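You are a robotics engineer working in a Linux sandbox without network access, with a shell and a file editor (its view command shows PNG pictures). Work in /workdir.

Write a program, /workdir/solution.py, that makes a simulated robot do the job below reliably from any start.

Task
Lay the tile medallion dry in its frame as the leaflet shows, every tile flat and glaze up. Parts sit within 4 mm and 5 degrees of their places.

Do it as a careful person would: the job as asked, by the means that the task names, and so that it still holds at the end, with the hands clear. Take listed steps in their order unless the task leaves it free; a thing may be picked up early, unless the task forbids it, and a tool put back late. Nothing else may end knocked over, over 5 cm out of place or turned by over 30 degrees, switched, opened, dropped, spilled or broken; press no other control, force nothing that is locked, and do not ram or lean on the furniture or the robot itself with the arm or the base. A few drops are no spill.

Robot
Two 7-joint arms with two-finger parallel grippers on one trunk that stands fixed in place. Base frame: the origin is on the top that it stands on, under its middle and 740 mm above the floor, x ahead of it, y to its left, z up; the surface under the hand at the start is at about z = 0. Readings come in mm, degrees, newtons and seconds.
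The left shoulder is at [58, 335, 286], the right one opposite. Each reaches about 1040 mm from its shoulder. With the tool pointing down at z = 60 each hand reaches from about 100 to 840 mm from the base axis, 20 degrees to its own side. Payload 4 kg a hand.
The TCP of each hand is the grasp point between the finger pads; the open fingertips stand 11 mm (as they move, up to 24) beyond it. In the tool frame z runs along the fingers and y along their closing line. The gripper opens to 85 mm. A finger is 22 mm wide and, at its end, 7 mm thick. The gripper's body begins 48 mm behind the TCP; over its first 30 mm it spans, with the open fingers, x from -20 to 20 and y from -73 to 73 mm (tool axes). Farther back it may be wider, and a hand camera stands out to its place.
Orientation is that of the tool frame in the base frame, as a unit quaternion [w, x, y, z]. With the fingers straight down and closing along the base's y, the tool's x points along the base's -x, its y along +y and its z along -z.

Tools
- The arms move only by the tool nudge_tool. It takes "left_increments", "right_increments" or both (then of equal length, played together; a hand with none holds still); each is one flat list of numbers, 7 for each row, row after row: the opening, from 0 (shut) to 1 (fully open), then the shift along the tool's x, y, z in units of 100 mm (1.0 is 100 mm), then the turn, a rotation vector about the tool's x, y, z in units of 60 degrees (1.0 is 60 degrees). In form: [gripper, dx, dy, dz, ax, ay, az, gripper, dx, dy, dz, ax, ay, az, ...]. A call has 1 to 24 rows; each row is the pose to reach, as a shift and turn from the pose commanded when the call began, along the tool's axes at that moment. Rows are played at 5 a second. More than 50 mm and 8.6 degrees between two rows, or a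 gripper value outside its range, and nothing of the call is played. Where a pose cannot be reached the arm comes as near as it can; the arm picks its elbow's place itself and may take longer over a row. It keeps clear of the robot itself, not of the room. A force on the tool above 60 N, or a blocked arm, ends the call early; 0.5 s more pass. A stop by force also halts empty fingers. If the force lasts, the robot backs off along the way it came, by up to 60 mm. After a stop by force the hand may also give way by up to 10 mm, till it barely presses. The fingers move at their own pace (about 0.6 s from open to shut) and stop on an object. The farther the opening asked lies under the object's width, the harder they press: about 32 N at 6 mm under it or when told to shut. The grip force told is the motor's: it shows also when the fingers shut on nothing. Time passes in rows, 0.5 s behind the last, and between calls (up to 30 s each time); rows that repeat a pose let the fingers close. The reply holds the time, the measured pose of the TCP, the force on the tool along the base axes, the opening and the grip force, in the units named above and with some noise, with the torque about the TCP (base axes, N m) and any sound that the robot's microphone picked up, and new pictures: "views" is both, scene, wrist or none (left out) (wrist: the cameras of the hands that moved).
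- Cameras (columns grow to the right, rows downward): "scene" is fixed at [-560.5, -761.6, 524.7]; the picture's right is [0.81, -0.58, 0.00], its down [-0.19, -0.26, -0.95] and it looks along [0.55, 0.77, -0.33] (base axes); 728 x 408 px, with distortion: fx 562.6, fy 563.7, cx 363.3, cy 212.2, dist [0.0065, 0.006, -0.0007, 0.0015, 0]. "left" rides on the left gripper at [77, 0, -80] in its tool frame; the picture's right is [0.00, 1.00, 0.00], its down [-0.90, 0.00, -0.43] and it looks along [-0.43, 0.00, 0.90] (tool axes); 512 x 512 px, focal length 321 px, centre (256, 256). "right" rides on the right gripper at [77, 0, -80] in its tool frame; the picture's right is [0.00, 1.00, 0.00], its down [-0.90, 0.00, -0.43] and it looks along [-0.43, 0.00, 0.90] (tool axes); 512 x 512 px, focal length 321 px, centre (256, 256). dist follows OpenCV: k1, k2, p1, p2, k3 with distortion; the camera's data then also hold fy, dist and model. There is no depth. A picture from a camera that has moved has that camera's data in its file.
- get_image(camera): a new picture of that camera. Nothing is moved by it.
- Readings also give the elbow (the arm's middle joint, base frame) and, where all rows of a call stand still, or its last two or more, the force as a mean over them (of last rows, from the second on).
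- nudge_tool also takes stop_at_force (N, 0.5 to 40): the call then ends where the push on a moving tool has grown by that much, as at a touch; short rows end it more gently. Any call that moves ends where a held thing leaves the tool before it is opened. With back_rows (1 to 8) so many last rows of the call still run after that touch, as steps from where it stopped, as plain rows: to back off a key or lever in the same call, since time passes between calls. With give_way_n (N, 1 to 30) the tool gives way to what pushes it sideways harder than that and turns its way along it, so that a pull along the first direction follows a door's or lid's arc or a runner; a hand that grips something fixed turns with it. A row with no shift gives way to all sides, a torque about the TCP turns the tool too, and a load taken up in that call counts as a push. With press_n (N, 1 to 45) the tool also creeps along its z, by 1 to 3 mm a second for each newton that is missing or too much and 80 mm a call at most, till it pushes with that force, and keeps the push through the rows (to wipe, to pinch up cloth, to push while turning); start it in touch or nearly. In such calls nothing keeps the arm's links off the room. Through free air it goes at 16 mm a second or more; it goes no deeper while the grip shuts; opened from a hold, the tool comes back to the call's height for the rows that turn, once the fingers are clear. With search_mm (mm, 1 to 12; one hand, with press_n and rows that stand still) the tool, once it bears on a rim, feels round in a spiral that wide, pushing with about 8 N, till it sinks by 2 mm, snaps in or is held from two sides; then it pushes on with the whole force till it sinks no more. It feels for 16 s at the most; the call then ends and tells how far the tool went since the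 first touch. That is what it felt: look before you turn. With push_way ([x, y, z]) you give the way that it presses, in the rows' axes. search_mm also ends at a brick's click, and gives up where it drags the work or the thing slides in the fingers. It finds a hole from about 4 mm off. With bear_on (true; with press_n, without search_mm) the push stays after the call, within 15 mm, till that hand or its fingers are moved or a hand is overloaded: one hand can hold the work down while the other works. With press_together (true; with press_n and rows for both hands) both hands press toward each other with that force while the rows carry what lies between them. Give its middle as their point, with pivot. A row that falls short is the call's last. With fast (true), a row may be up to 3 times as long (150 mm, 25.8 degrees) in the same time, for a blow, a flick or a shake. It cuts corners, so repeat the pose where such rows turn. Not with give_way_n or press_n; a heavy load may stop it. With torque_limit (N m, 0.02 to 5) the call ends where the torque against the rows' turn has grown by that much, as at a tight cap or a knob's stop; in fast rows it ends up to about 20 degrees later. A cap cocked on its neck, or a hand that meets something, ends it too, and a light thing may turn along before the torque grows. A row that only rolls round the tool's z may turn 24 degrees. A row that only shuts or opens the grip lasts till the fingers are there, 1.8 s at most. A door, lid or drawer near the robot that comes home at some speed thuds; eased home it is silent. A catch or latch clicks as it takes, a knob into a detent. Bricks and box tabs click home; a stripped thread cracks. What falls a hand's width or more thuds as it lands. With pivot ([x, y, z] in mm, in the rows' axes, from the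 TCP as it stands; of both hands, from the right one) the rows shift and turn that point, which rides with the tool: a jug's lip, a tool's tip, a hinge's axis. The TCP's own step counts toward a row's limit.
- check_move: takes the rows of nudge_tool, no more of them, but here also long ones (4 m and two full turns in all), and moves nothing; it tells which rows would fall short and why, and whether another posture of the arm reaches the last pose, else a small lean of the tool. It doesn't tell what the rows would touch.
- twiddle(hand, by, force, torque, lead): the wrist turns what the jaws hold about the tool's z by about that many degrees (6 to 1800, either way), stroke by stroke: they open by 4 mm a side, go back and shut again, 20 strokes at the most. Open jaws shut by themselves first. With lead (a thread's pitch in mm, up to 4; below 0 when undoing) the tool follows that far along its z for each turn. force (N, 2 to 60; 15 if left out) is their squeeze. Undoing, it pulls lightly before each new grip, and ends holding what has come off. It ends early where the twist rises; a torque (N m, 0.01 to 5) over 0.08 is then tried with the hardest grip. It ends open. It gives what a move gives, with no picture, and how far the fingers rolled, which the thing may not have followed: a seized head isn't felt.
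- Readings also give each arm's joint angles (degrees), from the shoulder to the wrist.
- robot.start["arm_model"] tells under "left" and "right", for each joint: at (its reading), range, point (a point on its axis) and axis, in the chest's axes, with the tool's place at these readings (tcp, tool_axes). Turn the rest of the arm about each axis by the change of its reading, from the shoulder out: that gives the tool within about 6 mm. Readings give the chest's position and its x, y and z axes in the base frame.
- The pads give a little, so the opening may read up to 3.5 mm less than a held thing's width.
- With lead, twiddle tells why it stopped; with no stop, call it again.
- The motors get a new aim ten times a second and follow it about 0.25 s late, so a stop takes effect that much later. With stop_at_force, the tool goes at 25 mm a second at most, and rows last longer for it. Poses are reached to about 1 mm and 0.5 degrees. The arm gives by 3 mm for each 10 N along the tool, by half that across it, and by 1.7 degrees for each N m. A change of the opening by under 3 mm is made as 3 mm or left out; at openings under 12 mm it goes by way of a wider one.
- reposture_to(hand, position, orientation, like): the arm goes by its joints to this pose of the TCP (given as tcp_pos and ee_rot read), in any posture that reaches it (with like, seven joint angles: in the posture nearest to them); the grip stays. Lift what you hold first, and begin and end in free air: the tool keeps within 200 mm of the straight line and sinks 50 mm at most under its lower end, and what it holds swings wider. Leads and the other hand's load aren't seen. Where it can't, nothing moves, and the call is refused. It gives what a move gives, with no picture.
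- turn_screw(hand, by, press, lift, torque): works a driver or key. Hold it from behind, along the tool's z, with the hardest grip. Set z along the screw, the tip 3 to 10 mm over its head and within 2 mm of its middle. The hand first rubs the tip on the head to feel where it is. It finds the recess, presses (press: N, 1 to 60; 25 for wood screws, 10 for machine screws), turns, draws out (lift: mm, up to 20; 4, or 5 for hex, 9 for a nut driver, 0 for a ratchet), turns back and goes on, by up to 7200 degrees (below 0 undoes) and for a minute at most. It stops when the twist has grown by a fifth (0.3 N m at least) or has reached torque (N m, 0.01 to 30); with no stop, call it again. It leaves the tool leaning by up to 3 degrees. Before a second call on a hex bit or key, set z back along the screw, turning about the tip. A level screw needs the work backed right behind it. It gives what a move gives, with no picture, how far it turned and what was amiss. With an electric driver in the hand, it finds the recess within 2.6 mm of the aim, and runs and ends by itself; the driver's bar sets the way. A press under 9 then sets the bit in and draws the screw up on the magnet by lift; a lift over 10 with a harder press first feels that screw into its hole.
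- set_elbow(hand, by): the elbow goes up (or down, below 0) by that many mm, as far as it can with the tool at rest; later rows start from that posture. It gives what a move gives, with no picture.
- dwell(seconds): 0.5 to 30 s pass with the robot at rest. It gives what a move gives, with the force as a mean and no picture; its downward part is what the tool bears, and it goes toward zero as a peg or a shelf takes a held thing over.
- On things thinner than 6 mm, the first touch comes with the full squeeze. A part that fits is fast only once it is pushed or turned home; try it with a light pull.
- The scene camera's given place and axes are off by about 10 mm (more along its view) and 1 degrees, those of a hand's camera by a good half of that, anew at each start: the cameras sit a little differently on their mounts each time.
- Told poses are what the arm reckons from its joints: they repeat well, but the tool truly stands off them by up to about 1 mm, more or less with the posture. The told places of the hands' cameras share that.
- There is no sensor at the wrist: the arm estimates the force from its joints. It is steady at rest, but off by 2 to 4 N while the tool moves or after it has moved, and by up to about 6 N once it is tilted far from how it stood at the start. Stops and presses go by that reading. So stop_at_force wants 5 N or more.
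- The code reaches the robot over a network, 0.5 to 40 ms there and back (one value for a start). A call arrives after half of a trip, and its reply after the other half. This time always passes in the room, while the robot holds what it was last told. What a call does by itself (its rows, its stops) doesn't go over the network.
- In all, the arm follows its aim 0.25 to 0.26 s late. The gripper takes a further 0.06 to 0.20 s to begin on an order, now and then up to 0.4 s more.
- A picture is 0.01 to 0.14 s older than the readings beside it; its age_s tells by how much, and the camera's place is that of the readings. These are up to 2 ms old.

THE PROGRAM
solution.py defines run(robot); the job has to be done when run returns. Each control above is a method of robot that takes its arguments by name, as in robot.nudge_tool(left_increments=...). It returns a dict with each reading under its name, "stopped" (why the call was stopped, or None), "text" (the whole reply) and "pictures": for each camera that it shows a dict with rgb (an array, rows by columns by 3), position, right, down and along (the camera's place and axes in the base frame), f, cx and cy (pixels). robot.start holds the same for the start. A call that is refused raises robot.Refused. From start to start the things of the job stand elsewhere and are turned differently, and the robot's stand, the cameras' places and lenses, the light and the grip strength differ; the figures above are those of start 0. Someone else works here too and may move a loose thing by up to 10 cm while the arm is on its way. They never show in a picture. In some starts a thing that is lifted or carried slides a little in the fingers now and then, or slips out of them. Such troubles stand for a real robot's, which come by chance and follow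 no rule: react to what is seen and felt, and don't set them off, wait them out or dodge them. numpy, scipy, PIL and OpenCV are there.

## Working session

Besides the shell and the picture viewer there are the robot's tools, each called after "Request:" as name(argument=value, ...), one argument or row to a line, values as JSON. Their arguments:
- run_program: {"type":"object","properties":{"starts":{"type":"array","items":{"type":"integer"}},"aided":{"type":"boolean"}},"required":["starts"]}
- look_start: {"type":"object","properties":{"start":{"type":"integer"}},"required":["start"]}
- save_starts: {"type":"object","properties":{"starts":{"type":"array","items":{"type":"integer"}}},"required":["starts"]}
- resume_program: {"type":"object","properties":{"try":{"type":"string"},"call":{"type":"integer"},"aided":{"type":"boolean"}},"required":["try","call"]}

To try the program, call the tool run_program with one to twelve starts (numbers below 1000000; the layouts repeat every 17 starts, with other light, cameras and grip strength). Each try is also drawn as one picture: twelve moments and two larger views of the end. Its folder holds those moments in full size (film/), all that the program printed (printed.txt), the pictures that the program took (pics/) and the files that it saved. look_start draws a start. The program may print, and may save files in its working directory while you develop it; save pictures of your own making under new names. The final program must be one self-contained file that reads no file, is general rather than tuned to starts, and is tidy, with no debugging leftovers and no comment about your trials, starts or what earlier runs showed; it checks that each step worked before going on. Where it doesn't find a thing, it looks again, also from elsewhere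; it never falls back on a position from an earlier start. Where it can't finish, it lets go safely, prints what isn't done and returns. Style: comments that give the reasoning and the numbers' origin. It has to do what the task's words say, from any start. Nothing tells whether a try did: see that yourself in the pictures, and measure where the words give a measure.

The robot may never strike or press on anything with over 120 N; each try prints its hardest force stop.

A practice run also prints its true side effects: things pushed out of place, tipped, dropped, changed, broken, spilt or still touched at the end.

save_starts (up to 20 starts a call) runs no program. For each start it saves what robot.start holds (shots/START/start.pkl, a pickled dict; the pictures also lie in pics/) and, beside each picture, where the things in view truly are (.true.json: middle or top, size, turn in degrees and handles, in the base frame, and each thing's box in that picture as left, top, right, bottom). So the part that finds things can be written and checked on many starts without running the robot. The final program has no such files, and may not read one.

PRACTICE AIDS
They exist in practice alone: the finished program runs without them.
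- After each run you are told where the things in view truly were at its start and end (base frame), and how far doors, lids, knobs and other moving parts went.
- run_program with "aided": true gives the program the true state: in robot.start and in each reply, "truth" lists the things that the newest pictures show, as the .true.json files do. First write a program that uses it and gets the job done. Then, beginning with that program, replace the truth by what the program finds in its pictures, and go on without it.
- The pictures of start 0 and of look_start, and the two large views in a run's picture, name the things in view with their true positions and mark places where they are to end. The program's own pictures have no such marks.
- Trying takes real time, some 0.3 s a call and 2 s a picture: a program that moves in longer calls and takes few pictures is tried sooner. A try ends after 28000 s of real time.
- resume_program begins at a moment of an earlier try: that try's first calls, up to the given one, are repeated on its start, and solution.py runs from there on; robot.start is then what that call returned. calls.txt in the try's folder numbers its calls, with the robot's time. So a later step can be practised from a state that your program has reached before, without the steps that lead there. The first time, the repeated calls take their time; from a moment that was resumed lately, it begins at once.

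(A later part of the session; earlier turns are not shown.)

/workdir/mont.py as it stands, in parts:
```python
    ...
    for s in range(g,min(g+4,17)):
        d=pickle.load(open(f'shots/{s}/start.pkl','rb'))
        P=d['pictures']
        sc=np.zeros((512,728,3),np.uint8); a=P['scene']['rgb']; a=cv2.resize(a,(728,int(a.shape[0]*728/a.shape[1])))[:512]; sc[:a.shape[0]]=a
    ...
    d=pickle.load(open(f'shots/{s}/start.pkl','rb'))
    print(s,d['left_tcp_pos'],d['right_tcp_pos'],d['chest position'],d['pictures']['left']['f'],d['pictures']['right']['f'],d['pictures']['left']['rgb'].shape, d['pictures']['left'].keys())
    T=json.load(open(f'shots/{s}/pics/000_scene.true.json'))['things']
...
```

View /workdir/v/m0.png

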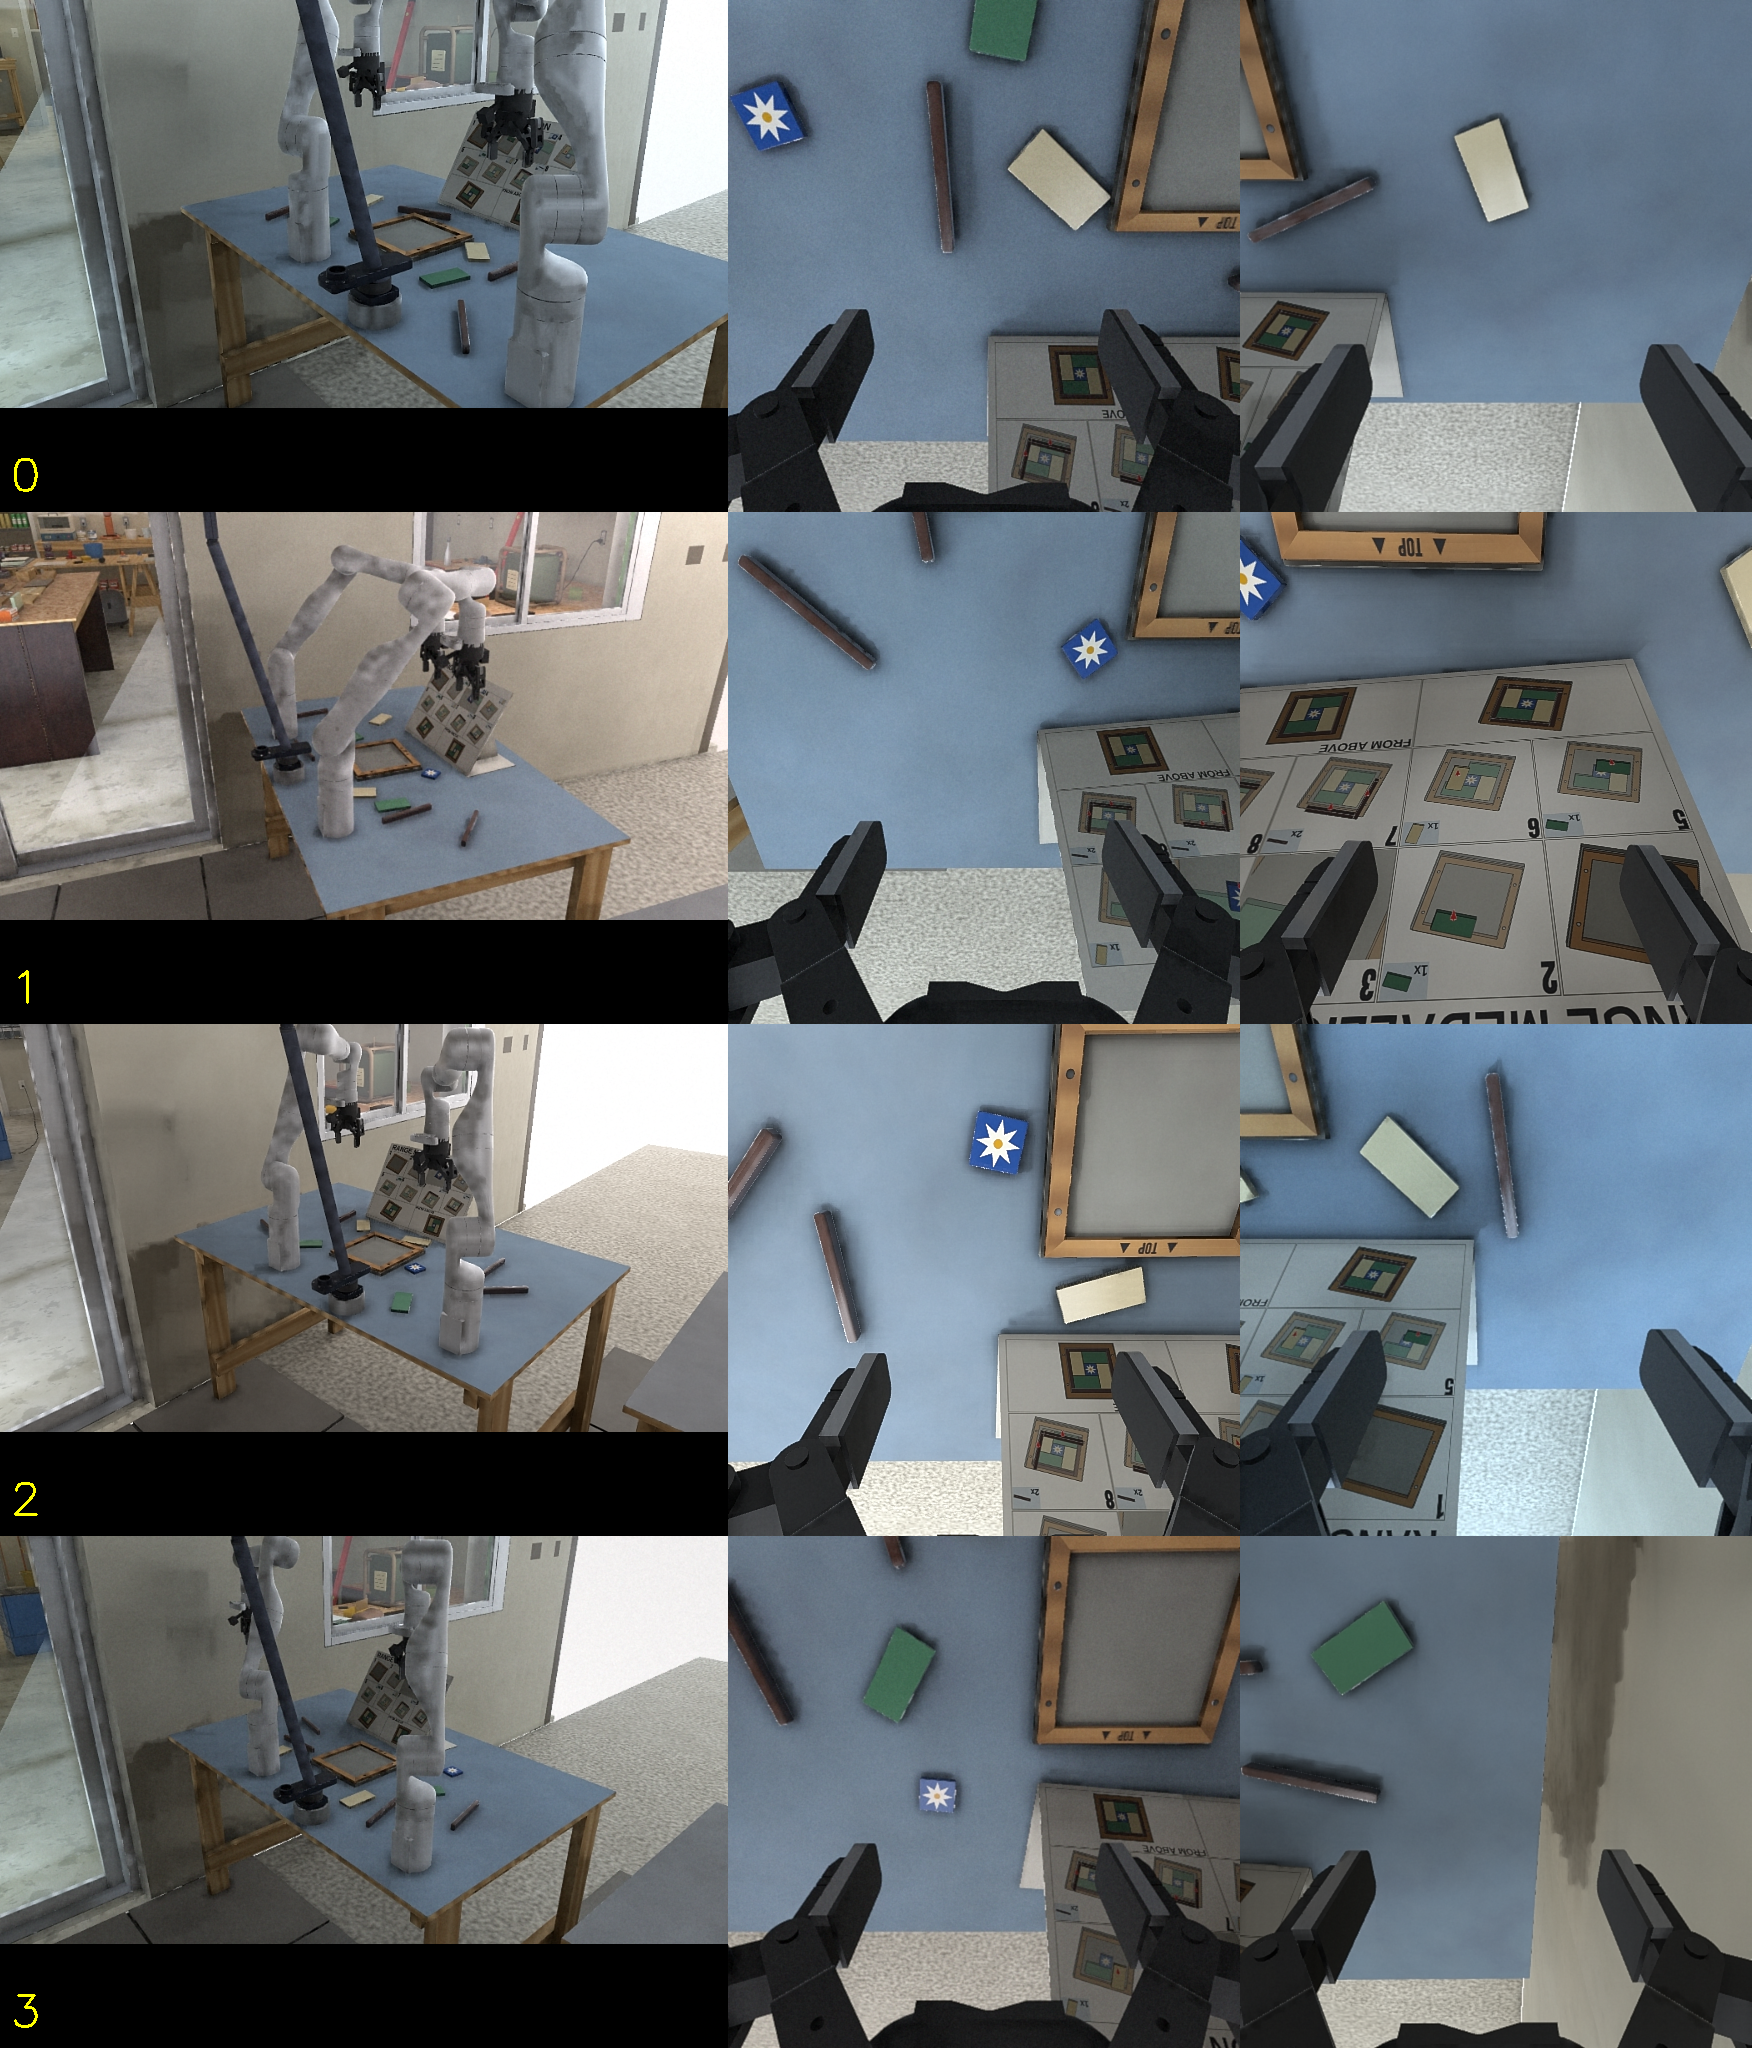

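View /workdir/v/m4.png

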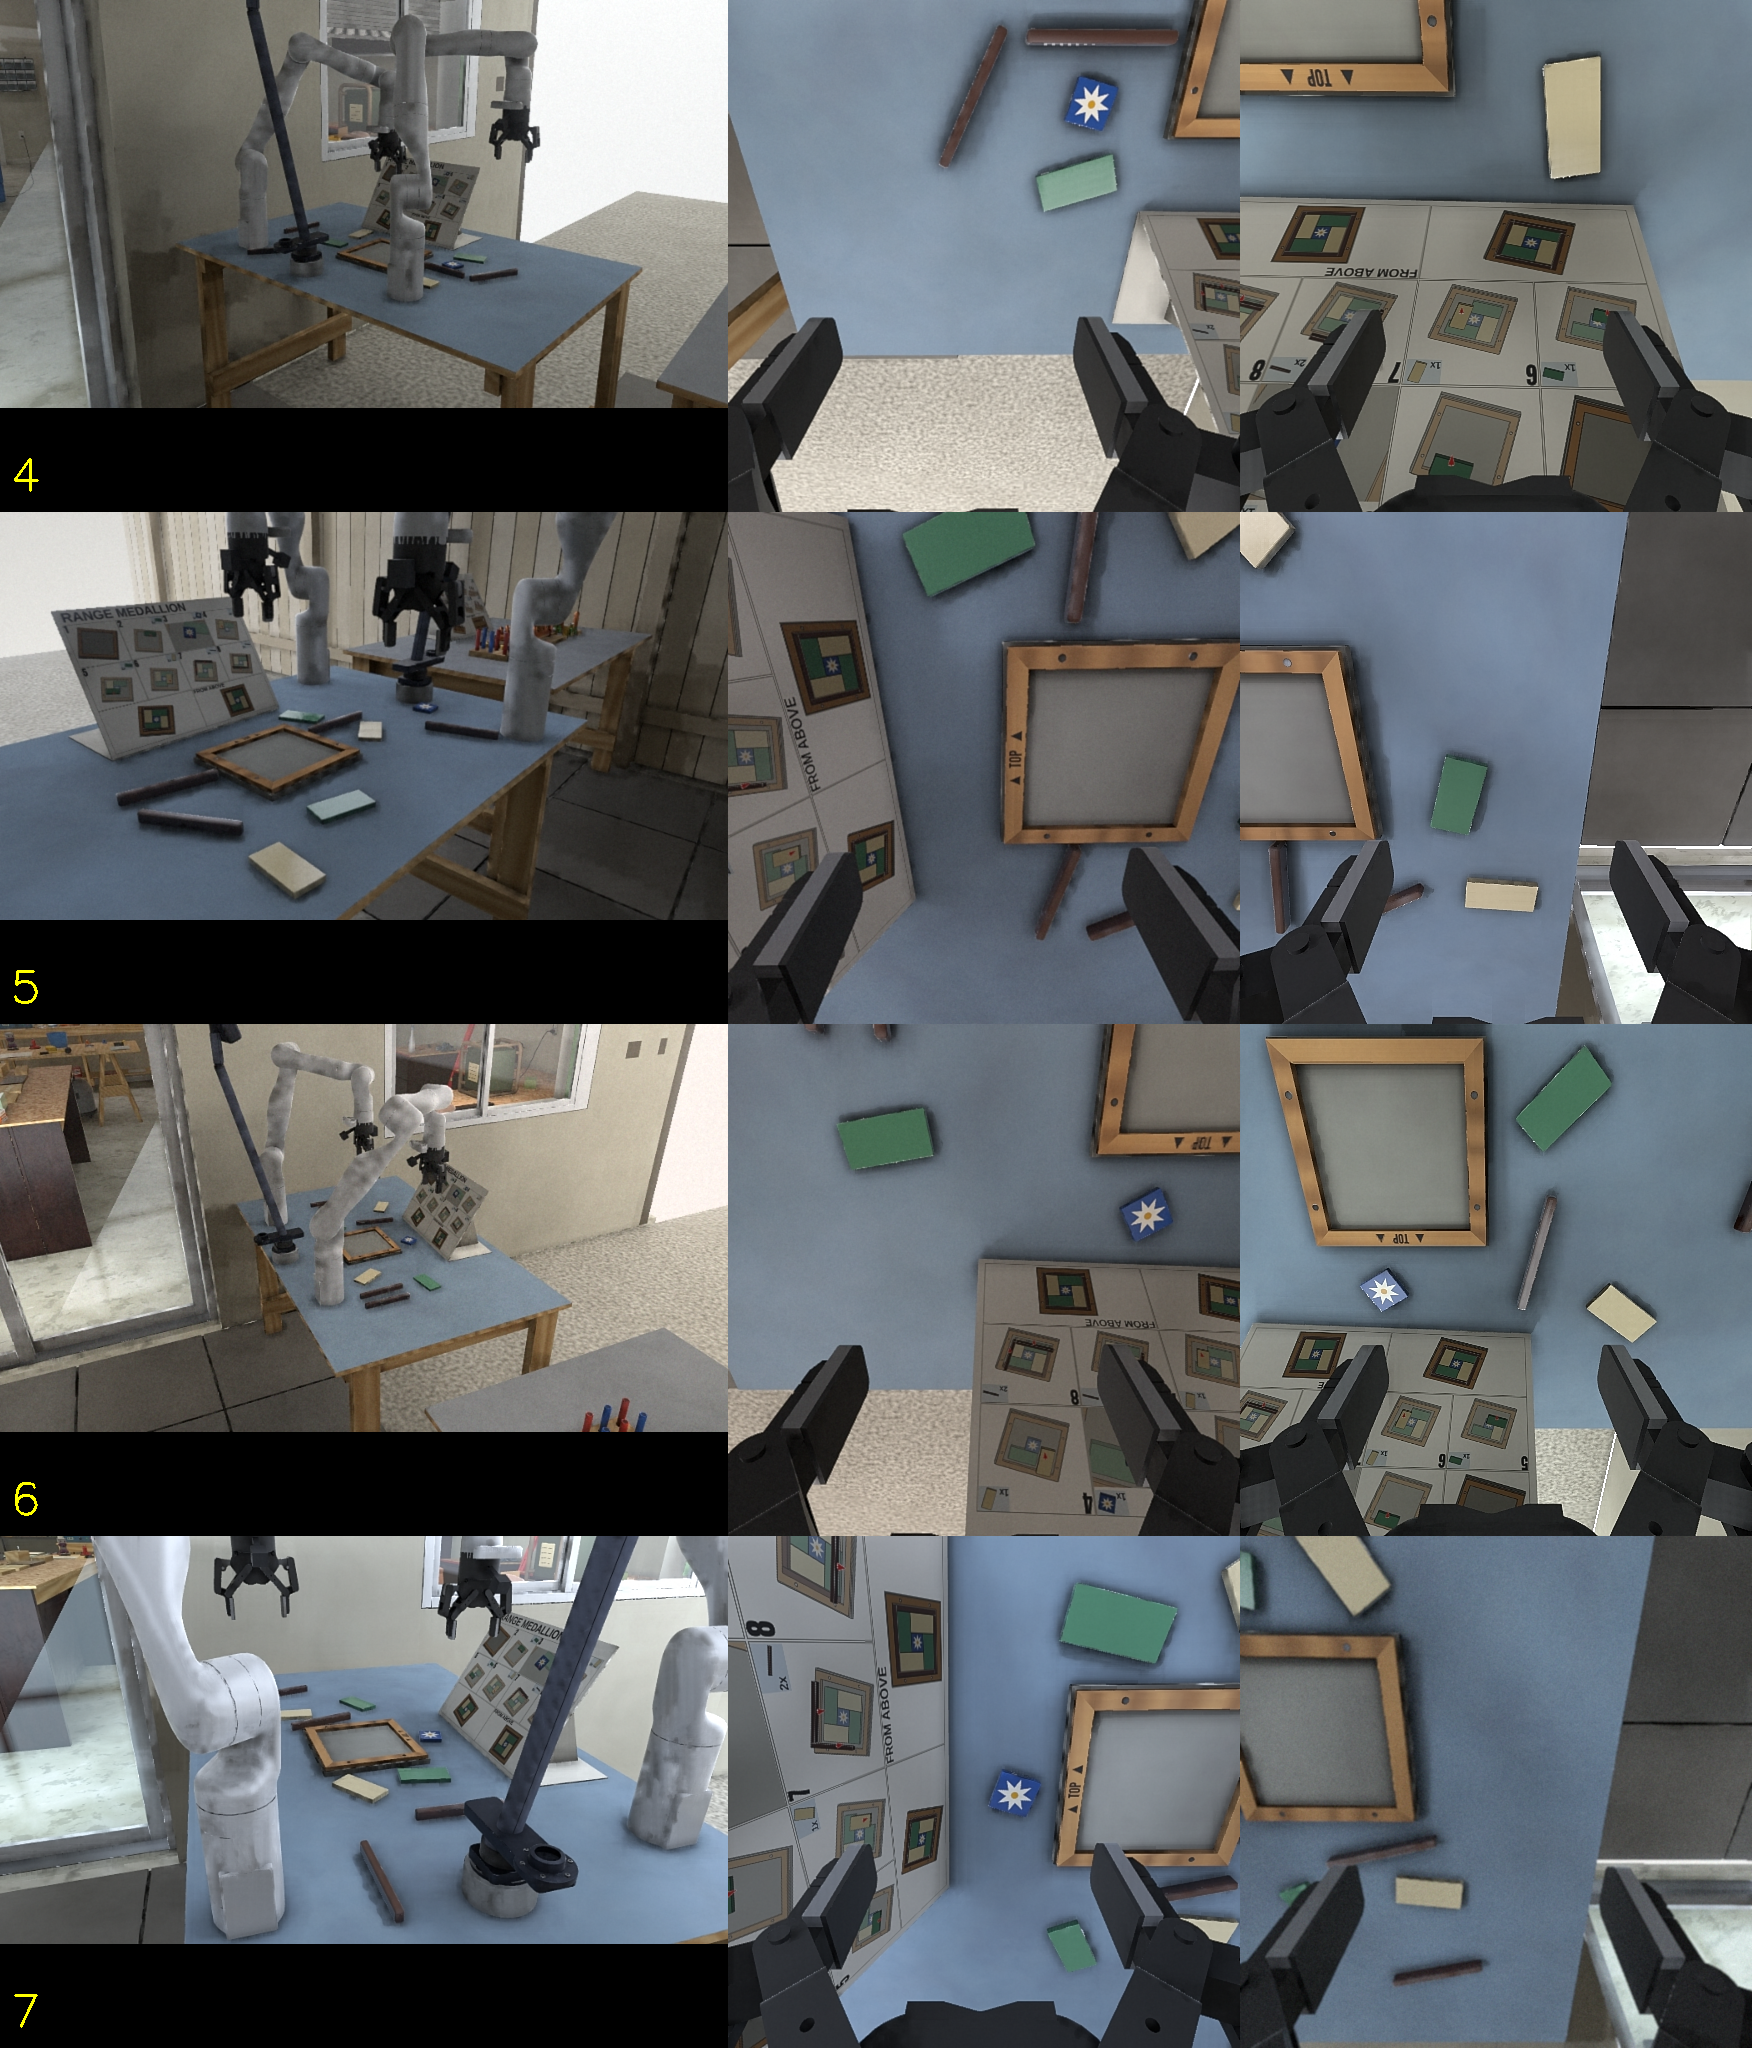

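```bash
cd /workdir; cat > mont2.py <<'E'
import pickle, numpy as np, cv2, json
from scipy.spatial.transform import Rotation as Rot
ims=[]
for s in range(8,17):
    d=pickle.load(open(f'shots/{s}/start.pkl','rb'))
    a=d['pictures']['scene']['rgb'].copy()
    a=cv2.resize(a,(600,336))
    cv2.putText(a,str(s),(10,320),0,1.2,(255,255,0),2)
    ims.append(a)
cv2.imwrite('v/sc.png',np.vstack([np.hstack(ims[i:i+3]) for i in (0,3,6)])[...,::-1])
for s in range(17):
    d=pickle.load(open(f'shots/{s}/start.pkl','rb'))
    for h in ('left','right'):
        q=d[h+'_ee_rot']; R=Rot.from_quat([q[1],q[2],q[3],q[0]]).as_matrix()
        p=d['pictures'][h]
        print(s,h,np.round(R.T@(p['position']-np.array(d[h+'_tcp_pos'])),1),np.round(R.T@p['along'],3),np.round(R.T@p['right'],3),q,d[h+'_joint angles'])
    print('   ',d['pictures']['scene']['position'],d['pictures']['scene']['f'],d['pictures']['scene']['rgb'].shape, d['arm_model']['left']['point'][0])
E
python3 mont2.py
```

```text
0 left [ 77.4   0.2 -79.9] [-0.429 -0.001  0.903] [0.    1.    0.001] [-0.001, 0.0, 1.0, 0.0] [-19.7, 19.2, 22.3, 86.4, -7.3, 76.0, -137.3]
0 right [ 76.6  -0.4 -80.5] [-0.43  -0.001  0.903] [0.001 1.    0.002] [0.0, 0.0, 1.0, 0.0] [45.7, 24.7, -2.6, 86.5, 1.2, 68.9, 131.5]
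    [-560.5 -761.6  524.7] 562.6 (408, 728, 3) [60.0, 330.0, -128.3]
1 left [ 76.7  -0.2 -80.2] [-0.43  -0.     0.903] [0. 1. 0.] [0.001, -0.001, 1.0, 0.001] [10.6, 36.2, -31.4, 68.2, 18.4, 80.2, 139.8]
1 right [ 77.1   0.3 -80.5] [-0.429  0.     0.903] [-0.  1. -0.] [0.001, 0.0, 1.0, 0.0] [-36.5, 33.4, -77.5, 84.3, 32.5, 87.9, 140.1]
    [ -302.9 -1591.5   865.6] 562.6 (408, 728, 3) [60.0, 330.0, -128.3]
2 left [ 77.3   0.6 -80. ] [-0.431 -0.001  0.902] [-0.003  1.    -0.   ] [0.0, 0.0, 1.0, 0.0] [7.7, 19.9, 34.9, 86.6, -11.6, 77.0, -151.7]
2 right [ 76.8  -0.4 -80.4] [-0.43  -0.     0.903] [-0.002  1.    -0.   ] [0.0, 0.0, 1.0, 0.0] [43.4, 21.7, -2.8, 87.8, 1.1, 70.6, 133.6]
    [-959.6 -937.8  791.4] 562.6 (408, 728, 3) [60.0, 330.0, -128.3]
3 left [ 76.8   0.5 -79.9] [-0.431 -0.001  0.902] [-0.001  1.     0.001] [0.0, 0.0, 1.0, 0.001] [-30.6, 28.1, 48.6, 79.9, -20.9, 81.2, -101.0]
3 right [ 77.2  -0.4 -80.4] [-0.43   0.     0.903] [0.001 1.    0.   ] [-0.001, 0.002, 1.0, 0.002] [44.8, 19.0, 0.1, 80.2, -0.3, 80.8, 135.1]
    [ -792.2 -1086.4   822.7] 562.6 (408, 728, 3) [60.0, 330.0, -128.3]
4 left [ 77.1  -0.3 -80. ] [-0.431 -0.001  0.902] [-0.001  1.     0.001] [0.0, 0.0, 1.0, 0.0] [19.9, 27.9, -22.1, 84.1, 10.8, 70.1, 136.6]
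4 right [ 76.7   0.  -80.3] [-0.431 -0.001  0.903] [-0.001  1.     0.001] [0.0, 0.0, 1.0, 0.0] [45.4, 21.6, 89.3, 92.6, -21.6, 87.4, -135.2]
    [-1083.6 -1199.8   610. ] 562.6 (408, 728, 3) [60.0, 330.0, -128.3]
5 left [ 77.1  -0.5 -79.9] [-0.431  0.001  0.903] [ 0.     1.    -0.001] [0.0, 0.001, 1.0, -0.002] [-44.1, 35.4, -77.6, 98.1, 35.5, 76.1, 139.6]
5 right [ 76.7   0.5 -80.3] [-0.43  -0.001  0.903] [-0.002  1.     0.   ] [0.0, -0.002, 1.0, 0.0] [11.8, 25.6, -29.6, 86.1, 13.0, 71.8, 137.1]
    [1061.2  701.   373.8] 489.3 (408, 728, 3) [60.0, 330.0, -128.3]
6 left [ 76.9   0.2 -80.1] [-0.432  0.002  0.902] [ 0.001  1.    -0.002] [0.001, 0.001, 1.0, -0.001] [26.5, 12.8, -15.6, 89.2, 3.5, 78.4, 137.6]
6 right [ 76.9  -0.3 -80.4] [-0.431  0.002  0.902] [ 0.001  1.    -0.002] [0.002, 0.0, 1.0, 0.0] [-38.1, 34.3, -79.5, 85.8, 33.8, 87.5, 139.1]
    [ -473.3 -1851.8  1061.4] 562.6 (408, 728, 3) [60.0, 330.0, -128.3]
7 left [ 76.8  -0.5 -80. ] [-0.429  0.001  0.903] [ 0.001  1.    -0.001] [0.001, 0.001, 1.0, 0.0] [-31.7, 33.4, -72.5, 84.0, 31.8, 85.6, 139.6]
7 right [ 76.7   0.1 -80.7] [-0.429 -0.     0.903] [0.001 1.    0.   ] [0.001, 0.0, 1.0, 0.0] [-7.3, 21.4, -43.6, 95.1, 15.6, 69.7, 140.2]
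    [-467.7  335.2  466.2] 503.4 (408, 728, 3) [60.0, 330.0, -128.3]
8 left [ 77.   -0.2 -80.1] [-0.429  0.001  0.903] [ 0.001  1.    -0.001] [0.001, 0.0, 1.0, 0.0] [-13.9, 32.5, -50.2, 84.8, 25.4, 74.6, 141.3]
8 right [ 76.2  -0.2 -80.5] [-0.43   0.001  0.903] [ 0.001  1.    -0.001] [0.001, 0.001, 1.0, 0.0] [-43.8, 41.4, -86.7, 95.7, 41.7, 83.5, 132.5]
    [ -540.8 -1357.4   687.9] 562.6 (408, 728, 3) [60.0, 330.0, -128.3]
9 left [ 77.5   0.  -79.7] [-0.432  0.     0.902] [0.001 1.    0.   ] [-0.001, 0.0, 1.0, 0.0] [-4.0, 30.1, 36.0, 81.0, -17.7, 74.7, -139.0]
9 right [ 76.5  -0.1 -80.3] [-0.431  0.002  0.902] [ 0.002  1.    -0.001] [0.0, 0.0, 1.0, 0.0] [50.7, 25.5, 0.4, 72.5, -0.2, 81.9, 129.7]
    [-109.6  162.7 1088.4] 550.0 (408, 728, 3) [60.0, 330.0, -128.3]
10 left [ 76.9   0.4 -79.9] [-0.43   0.001  0.903] [ 0.001  1.    -0.001] [0.0, 0.001, 1.0, 0.0] [12.2, 20.4, 38.1, 98.2, -13.6, 66.0, -150.2]
10 right [ 77.3  -0.7 -80.3] [-0.43   0.     0.903] [-0.001  1.    -0.001] [0.0, 0.0, 1.0, 0.0] [32.0, 29.0, -8.2, 78.7, 4.1, 72.5, 139.5]
    [ -269.3 -1172.3   434.3] 562.6 (408, 728, 3) [60.0, 330.0, -128.3]
11 left [ 77.2   0.5 -80.2] [-0.43  -0.     0.903] [0.001 1.    0.001] [0.0, 0.0, 1.0, 0.0] [-10.0, 19.9, 34.1, 78.3, -11.1, 85.1, -136.6]
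11 right [ 76.7  -0.4 -80.2] [-0.43   0.001  0.903] [ 0.     1.    -0.001] [0.0, 0.0, 1.0, 0.0] [49.4, 24.5, 0.5, 77.5, -0.2, 78.0, 131.1]
    [ -373.8 -1421.1   762.6] 562.6 (408, 728, 3) [60.0, 330.0, -128.3]
12 left [ 77.4   0.1 -79.8] [-0.429 -0.002  0.903] [-0.001  1.     0.002] [0.001, 0.0, 1.0, 0.0] [-16.7, 22.1, -40.2, 85.3, 14.4, 77.8, 155.6]
12 right [ 76.9  -0.4 -80.1] [-0.431 -0.002  0.903] [-0.     1.     0.002] [-0.001, 0.001, 1.0, 0.0] [6.7, 20.5, -32.2, 79.4, 10.8, 83.3, 141.3]
    [1221.7  678.   489.2] 474.9 (408, 728, 3) [60.0, 330.0, -128.3]
13 left [ 77.    0.5 -80.2] [-0.431  0.     0.902] [0.001 1.    0.001] [0.0, 0.0, 1.0, 0.0] [12.0, 25.3, -28.7, 86.7, 12.5, 71.2, 137.6]
13 right [ 77.1  -0.3 -80.4] [-0.431 -0.     0.902] [0.001 1.    0.   ] [0.0, 0.0, 1.0, 0.0] [120.0, -31.9, 73.5, 101.9, 30.4, 88.4, 129.8]
    [ -642.  -1905.6  1074.2] 562.6 (408, 728, 3) [60.0, 330.0, -128.3]
14 left [ 76.7  -0.6 -79.8] [-0.431  0.001  0.903] [ 0.001  1.    -0.001] [0.0, 0.002, 1.0, 0.001] [20.3, 12.5, 53.2, 97.4, -10.2, 75.2, -144.9]
14 right [ 77.    0.4 -80. ] [-0.432  0.002  0.902] [ 0.002  1.    -0.001] [-0.001, 0.001, 1.0, 0.001] [52.0, 27.3, 1.2, 75.5, -0.7, 77.2, 129.2]
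    [-732.3  920.4  654.1] 562.6 (408, 728, 3) [60.0, 330.0, -128.3]
15 left [ 77.   -0.1 -80.2] [-0.429 -0.001  0.903] [-0.002  1.     0.   ] [0.0, 0.0, 1.0, 0.0] [-15.5, 22.5, -39.2, 85.4, 14.4, 77.2, 155.2]
15 right [ 76.6   0.4 -80.2] [-0.428 -0.001  0.904] [-0.001  1.     0.001] [0.002, 0.001, 1.0, 0.001] [11.6, 24.5, -30.3, 82.5, 12.5, 76.2, 137.4]
    [ -201.6 -1462.9   635.6] 562.6 (408, 728, 3) [60.0, 330.0, -128.3]
16 left [ 77.2  -0.5 -80.1] [-0.43  -0.002  0.903] [0.001 1.    0.003] [0.0, 0.0, 1.0, 0.0] [6.5, 19.4, -29.7, 84.1, 9.7, 79.0, 143.4]
16 right [ 76.7   0.2 -80.6] [-0.429 -0.001  0.903] [0.001 1.    0.002] [0.002, -0.001, 1.0, -0.001] [-43.7, 35.1, -84.5, 88.3, 35.1, 88.1, 139.3]
    [-401.1  553.3  575. ] 508.2 (408, 728, 3) [60.0, 330.0, -128.3]
```

View /workdir/v/sc.png

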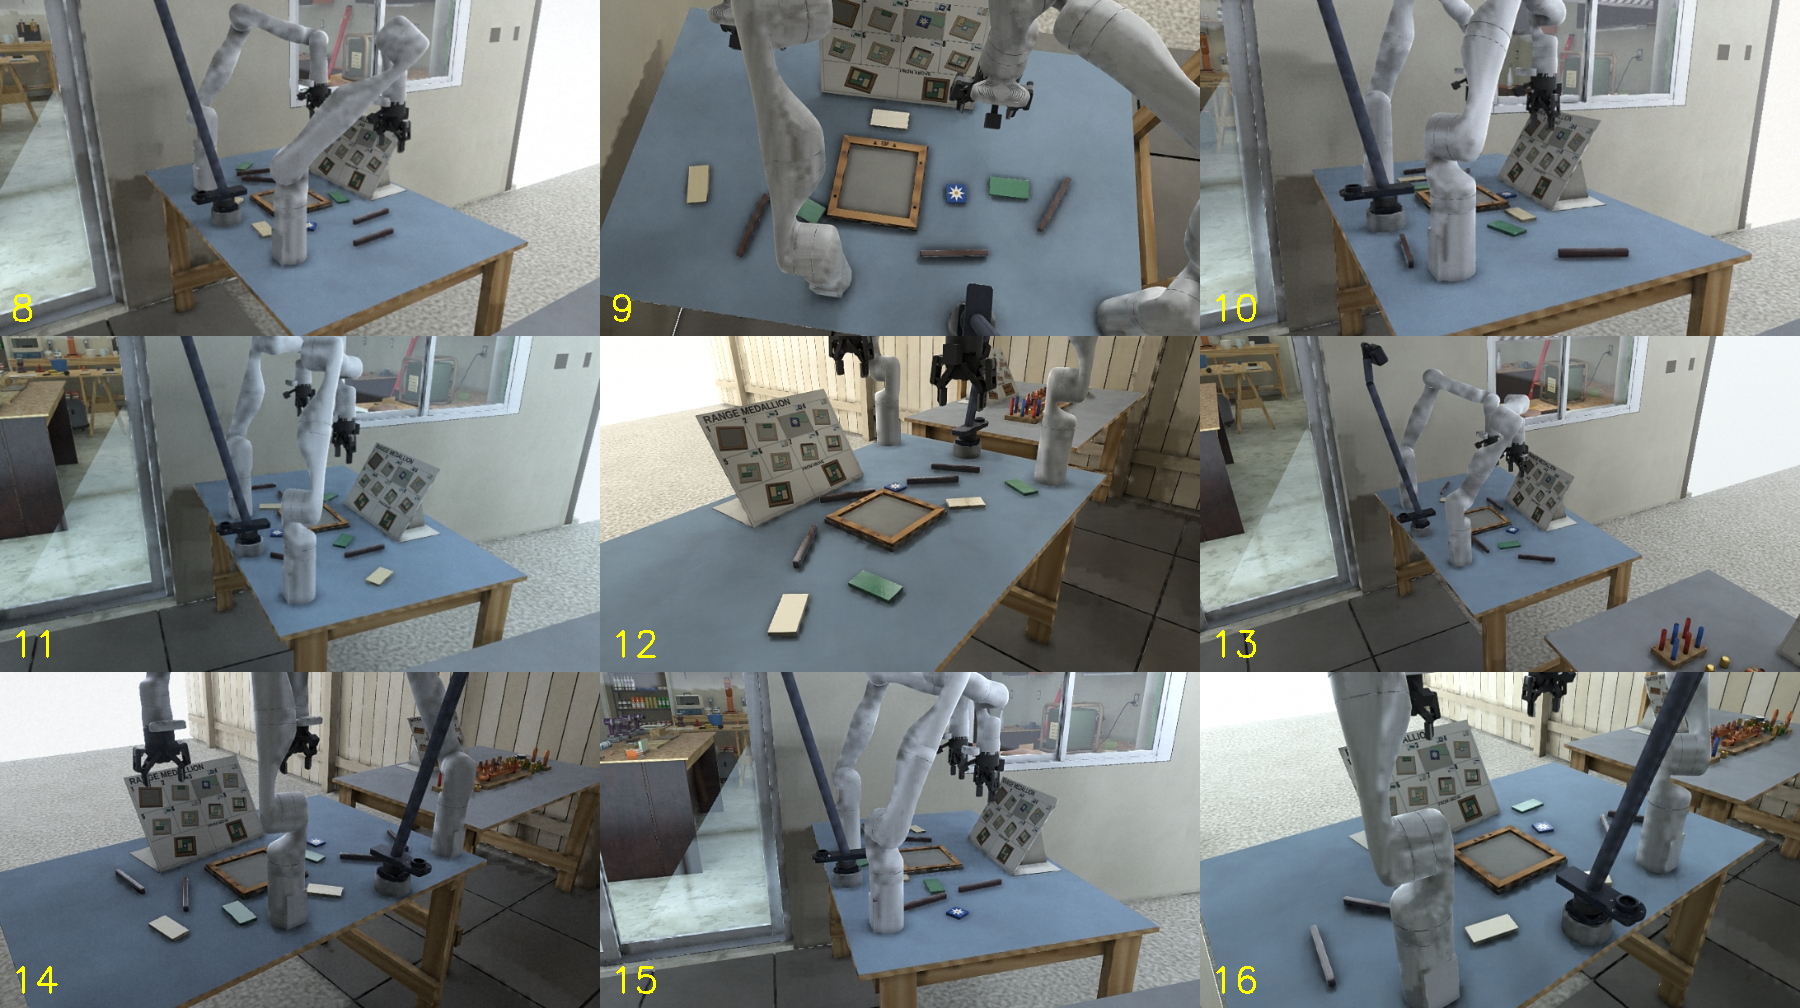

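```bash
cd /workdir; cat > base_lib.py <<'E'
import numpy as np, cv2, pickle, math
from scipy.spatial.transform import Rotation as Rot
def qR(q): return Rot.from_quat([q[1],q[2],q[3],q[0]]).as_matrix()
def Rz(d): return Rot.from_euler('z',d,degrees=True).as_matrix()
def Ry(d): return Rot.from_euler('y',d,degrees=True).as_matrix()
def Rx(d): return Rot.from_euler('x',d,degrees=True).as_matrix()
DOWN=np.diag([-1.,1,-1])
class B:
    def __init__(s,robot):
        s.r=robot; s.last=dict(robot.start); s.g={'left':1.,'right':1.}; s.log=[]
    def pose(s,h): return np.array(s.last[h+'_tcp_pos']),qR(s.last[h+'_ee_rot'])
    def upd(s,r):
        s.last.update(r); return r
    def go(s,h,p,R,g=None,views=None,step=40,**kw):
        if g is not None: s.g[h]=g
        p=np.array(p,float)
        while True:
            p0,R0=s.pose(h)
            d=R0.T@(p-p0); w=Rot.from_matrix(R0.T@R).as_rotvec(degrees=True)
            n=max(1,int(np.ceil(max(np.linalg.norm(d)/step,np.linalg.norm(w)/8))))
            m=min(n,22)
            rows=[]
            for i in list(range(1,m+1))+[m]:
                rows+=[s.g[h]]+list(d*i/n/100)+list(w*i/n/60)
            a={h+'_increments':[float(x) for x in rows]}
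            if views and m==n: a['views']=views
            r=s.upd(s.r.nudge_tool(**a,**kw))
            if r['stopped']: print('stopped',r['stopped'])
            if m==n or r['stopped']: return r
    def pic(s,h,tag=''):
        r=s.r.get_image(camera=h)
        s.log.append((tag,h,dict((k,v) for k,v in s.last.items() if k!='pictures'),r))
        return r
    def save(s): pickle.dump(s.log,open('log.pkl','wb'))
E
cat > ex1.py <<'E'
def run(robot):
    b=B(robot)
    T=robot.start['truth']
    print(T)
    if isinstance(T,dict): T=T['things']
    L=[t for t in T if t['name']=='leaflet'][0]
    c=np.array(L['centre']); yaw=L['yaw']+90
    h='left' if c[1]>0 else 'right'
    F=Rz(yaw)
    R=F@Ry(-30)@DOWN
    along=R@np.array([-0.43,0,0.903]); down=R@np.array([-0.903,0,-0.43])
    for dist,u,v in [(330,0,110),(210,-110,110),(210,110,110),(210,110,10),(210,-110,10),(210,-110,-40),(210,110,-40)]:
        cam=c-along*dist+F@np.array([0,u,0])+down*v
        p=cam-R@np.array([77,0,-80])
        r=b.go(h,p,R)
        print(r['text'])
        r=b.pic(h)
    print(r.keys(), r['text'])
    b.save()
E
cat base_lib.py ex1.py > solution.py
```

```text
(no output)
```

Request:
run_program(
  starts=[0],
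  aided=true,
)

```text
start 0: the program ran to its end; ended at 14 s after 14 calls; force stops 0; side effects: none; picture: runs/002_start0/film.png
truly, at the start (base frame, mm): blue star tile middle [311.0, -186.0, 5.0], turned 105.0 degrees; green wall tile middle [191.0, 485.0, 5.0], turned 28.0 degrees; brown pencil tile middle [457.0, 373.0, 10.0], turned -67.0 degrees; cream wall tile middle [372.0, 90.0, 5.0], turned -131.0 degrees; brown pencil tile middle [165.0, 645.0, 10.0], turned -162.0 degrees; green wall tile middle [214.0, 34.0, 5.0], turned -10.0 degrees; brown pencil tile middle [363.0, -27.0, 10.0], turned -178.0 degrees; cream wall tile middle [416.0, 578.0, 5.0], turned 20.0 degrees; brown pencil tile middle [97.0, -135.0, 10.0], turned -132.0 degrees; leaflet middle [666.0, 228.0, 133.0], turned -90.0 degrees
truly, at the end (base frame, mm): blue star tile middle [311.0, -186.0, 5.0], turned 105.0 degrees; green wall tile middle [191.0, 485.0, 5.0], turned 28.0 degrees; brown pencil tile middle [457.0, 373.0, 10.0], turned -67.0 degrees; cream wall tile middle [372.0, 90.0, 5.0], turned -131.0 degrees; brown pencil tile middle [165.0, 645.0, 10.0], turned -162.0 degrees; green wall tile middle [214.0, 34.0, 5.0], turned -10.0 degrees; brown pencil tile middle [363.0, -27.0, 10.0], turned -178.0 degrees; cream wall tile middle [416.0, 578.0, 5.0], turned 20.0 degrees; brown pencil tile middle [97.0, -135.0, 10.0], turned -132.0 degrees; leaflet middle [666.0, 228.0, 133.0], turned -90.0 degrees
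, -2.7, 86.5, 1.2, 68.8, 131.5]
right_elbow: [186.1, -208.0, 667.9]
left joints allow a turn about the tool's z of: [360.0, -50.0]
chest position: [0.0, -0.1, 285.8]
chest axes: [[1.0, 0.0, 0.0], [0.0, 1.0, 0.0], [0.0, 0.0, 1.0]]
clock: 11.2
left_tcp_pos: [606.7, 118.0, 228.5]
left_ee_rot: [0.256, -0.004, 0.967, 0.002]
left_force: [-0.4, -2.9, -1.7]
left_moment: [0.51, -0.17, 0.18]
left_opening: 85.1
left_grasp_force: 0.0
left_joint angles: [68.9, 37.8, 65.8, 98.2, -41.5, 39.3, -171.0]
left_elbow: [163.0, 88.0, 614.8]
right_tcp_pos: [375.9, 15.8, 245.3]
right_ee_rot: [0.0, 0.0, 1.0, 0.0]
right_force: [0.3, 0.0, -0.1]
right_moment: [0.01, 0.04, 0.0]
right_opening: 85.1
right_grasp_force: 0.0
right_joint angles: [45.7, 24.7, -2.7, 86.5, 1.2, 68.8, 131.5]
right_elbow: [187.0, -208.0, 668.0]
left joints allow a turn about the tool's z of: [360.0, 0.0]
chest position: [0.0, -0.1, 285.8]
chest axes: [[1.0, -0.0001, 0.0], [0.0001, 1.0, 0.0], [0.0, 0.0, 1.0]]
clock: 12.4
left_tcp_pos: [576.4, 118.2, 188.9]
left_ee_rot: [0.261, 0.004, 0.965, 0.0]
left_force: [1.4, -1.2, -2.1]
left_moment: [0.34, -0.05, 0.04]
left_opening: 85.1
left_grasp_force: 0.0
left_joint angles: [73.4, 40.0, 68.0, 107.5, -52.8, 33.2, -160.8]
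left_elbow: [147.1, 69.1, 603.8]
right_tcp_pos: [375.9, 15.9, 245.4]
right_ee_rot: [0.0, 0.0, 1.0, 0.0]
right_force: [0.2, 0.0, -0.1]
right_moment: [0.0, 0.04, -0.01]
right_opening: 85.1
right_grasp_force: 0.1
right_joint angles: [45.7, 24.7, -2.7, 86.5, 1.2, 68.9, 131.5]
right_elbow: [187.0, -208.0, 668.0]
left joints allow a turn about the tool's z of: [360.0, -20.0]
chest position: [0.0, -0.1, 285.8]
chest axes: [[1.0, 0.0, 0.0], [0.0, 1.0, 0.0], [0.0, 0.0, 1.0]]
clock: 14.3
left_tcp_pos: [576.8, 338.4, 188.2]
left_ee_rot: [0.259, 0.0, 0.966, -0.002]
left_force: [0.3, -1.5, -1.7]
left_moment: [0.21, -0.34, 0.08]
left_opening: 85.1
left_grasp_force: 0.1
left_joint angles: [38.1, 26.4, 54.1, 117.3, -62.4, 28.3, -120.8]
left_elbow: [216.1, 218.0, 660.0]
right_tcp_pos: [375.9, 15.9, 245.4]
right_ee_rot: [0.0, 0.0, 1.0, 0.0]
right_force: [0.3, 0.0, -0.1]
right_moment: [0.0, 0.05, -0.01]
right_opening: 85.1
right_grasp_force: 0.1
right_joint angles: [45.7, 24.7, -2.7, 86.5, 1.2, 68.8, 131.5]
right_elbow: [186.0, -207.9, 667.9]
left joints allow a turn about the tool's z of: [360.0, -60.0]
chest position: [0.0, -0.1, 285.8]
chest axes: [[1.0, 0.0001, 0.0], [-0.0001, 1.0, 0.0], [0.0, 0.0, 1.0]]
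dict_keys(['stopped', 'text', 'taken', 'truth', 'pictures']) taken
```

```bash
cd /workdir; ls -R runs/002_start0 | head -60; cat runs/002_start0/calls.txt | cut -c1-200; python3 -c "
import cv2,glob,numpy as np
fs=sorted(glob.glob('runs/002_start0/pics/*left.png'));print(fs)
ims=[cv2.resize(cv2.imread(f)[::-1,::-1],None,fx=1.25,fy=1.25,interpolation=cv2.INTER_CUBIC) for f in fs[-7:]]
cv2.imwrite('v/l.png',np.vstack([np.hstack([ims[0],ims[2],ims[1]]),np.hstack([ims[3],ims[4],ims[5]])]))
"
```

```text
runs/002_start0:
calls.txt
film
film.png
log.pkl
pics
printed.txt
solution.py

runs/002_start0/film:
00_0s.png
01_0s.png
02_6s.png
03_6s.png
04_6s.png
05_6s.png
06_11s.png
07_11s.png
08_11s.png
09_11s.png
10_14s.png
11_14s.png

runs/002_start0/pics:
000_left.json
000_left.png
000_right.json
000_right.png
000_scene.json
000_scene.png
002_left.json
002_left.png
005_left.json
005_left.png
007_left.json
007_left.png
009_left.json
009_left.png
012_left.json
012_left.png
014_left.json
014_left.png
016_left.json
016_left.png
1 4.0 s nudge_tool
2 4.0 s get_image
3 5.5 s nudge_tool
4 5.5 s get_image
5 7.5 s nudge_tool
6 7.5 s get_image
7 8.8 s nudge_tool
8 8.8 s get_image
9 11.2 s nudge_tool
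10 11.3 s get_image
11 12.4 s nudge_tool
12 12.4 s get_image
13 14.3 s nudge_tool
14 14.4 s get_image
['runs/002_start0/pics/000_left.png', 'runs/002_start0/pics/002_left.png', 'runs/002_start0/pics/005_left.png', 'runs/002_start0/pics/007_left.png', 'runs/002_start0/pics/009_left.png', 'runs/002_start0/pics/012_left.png', 'runs/002_start0/pics/014_left.png', 'runs/002_start0/pics/016_left.png']
```

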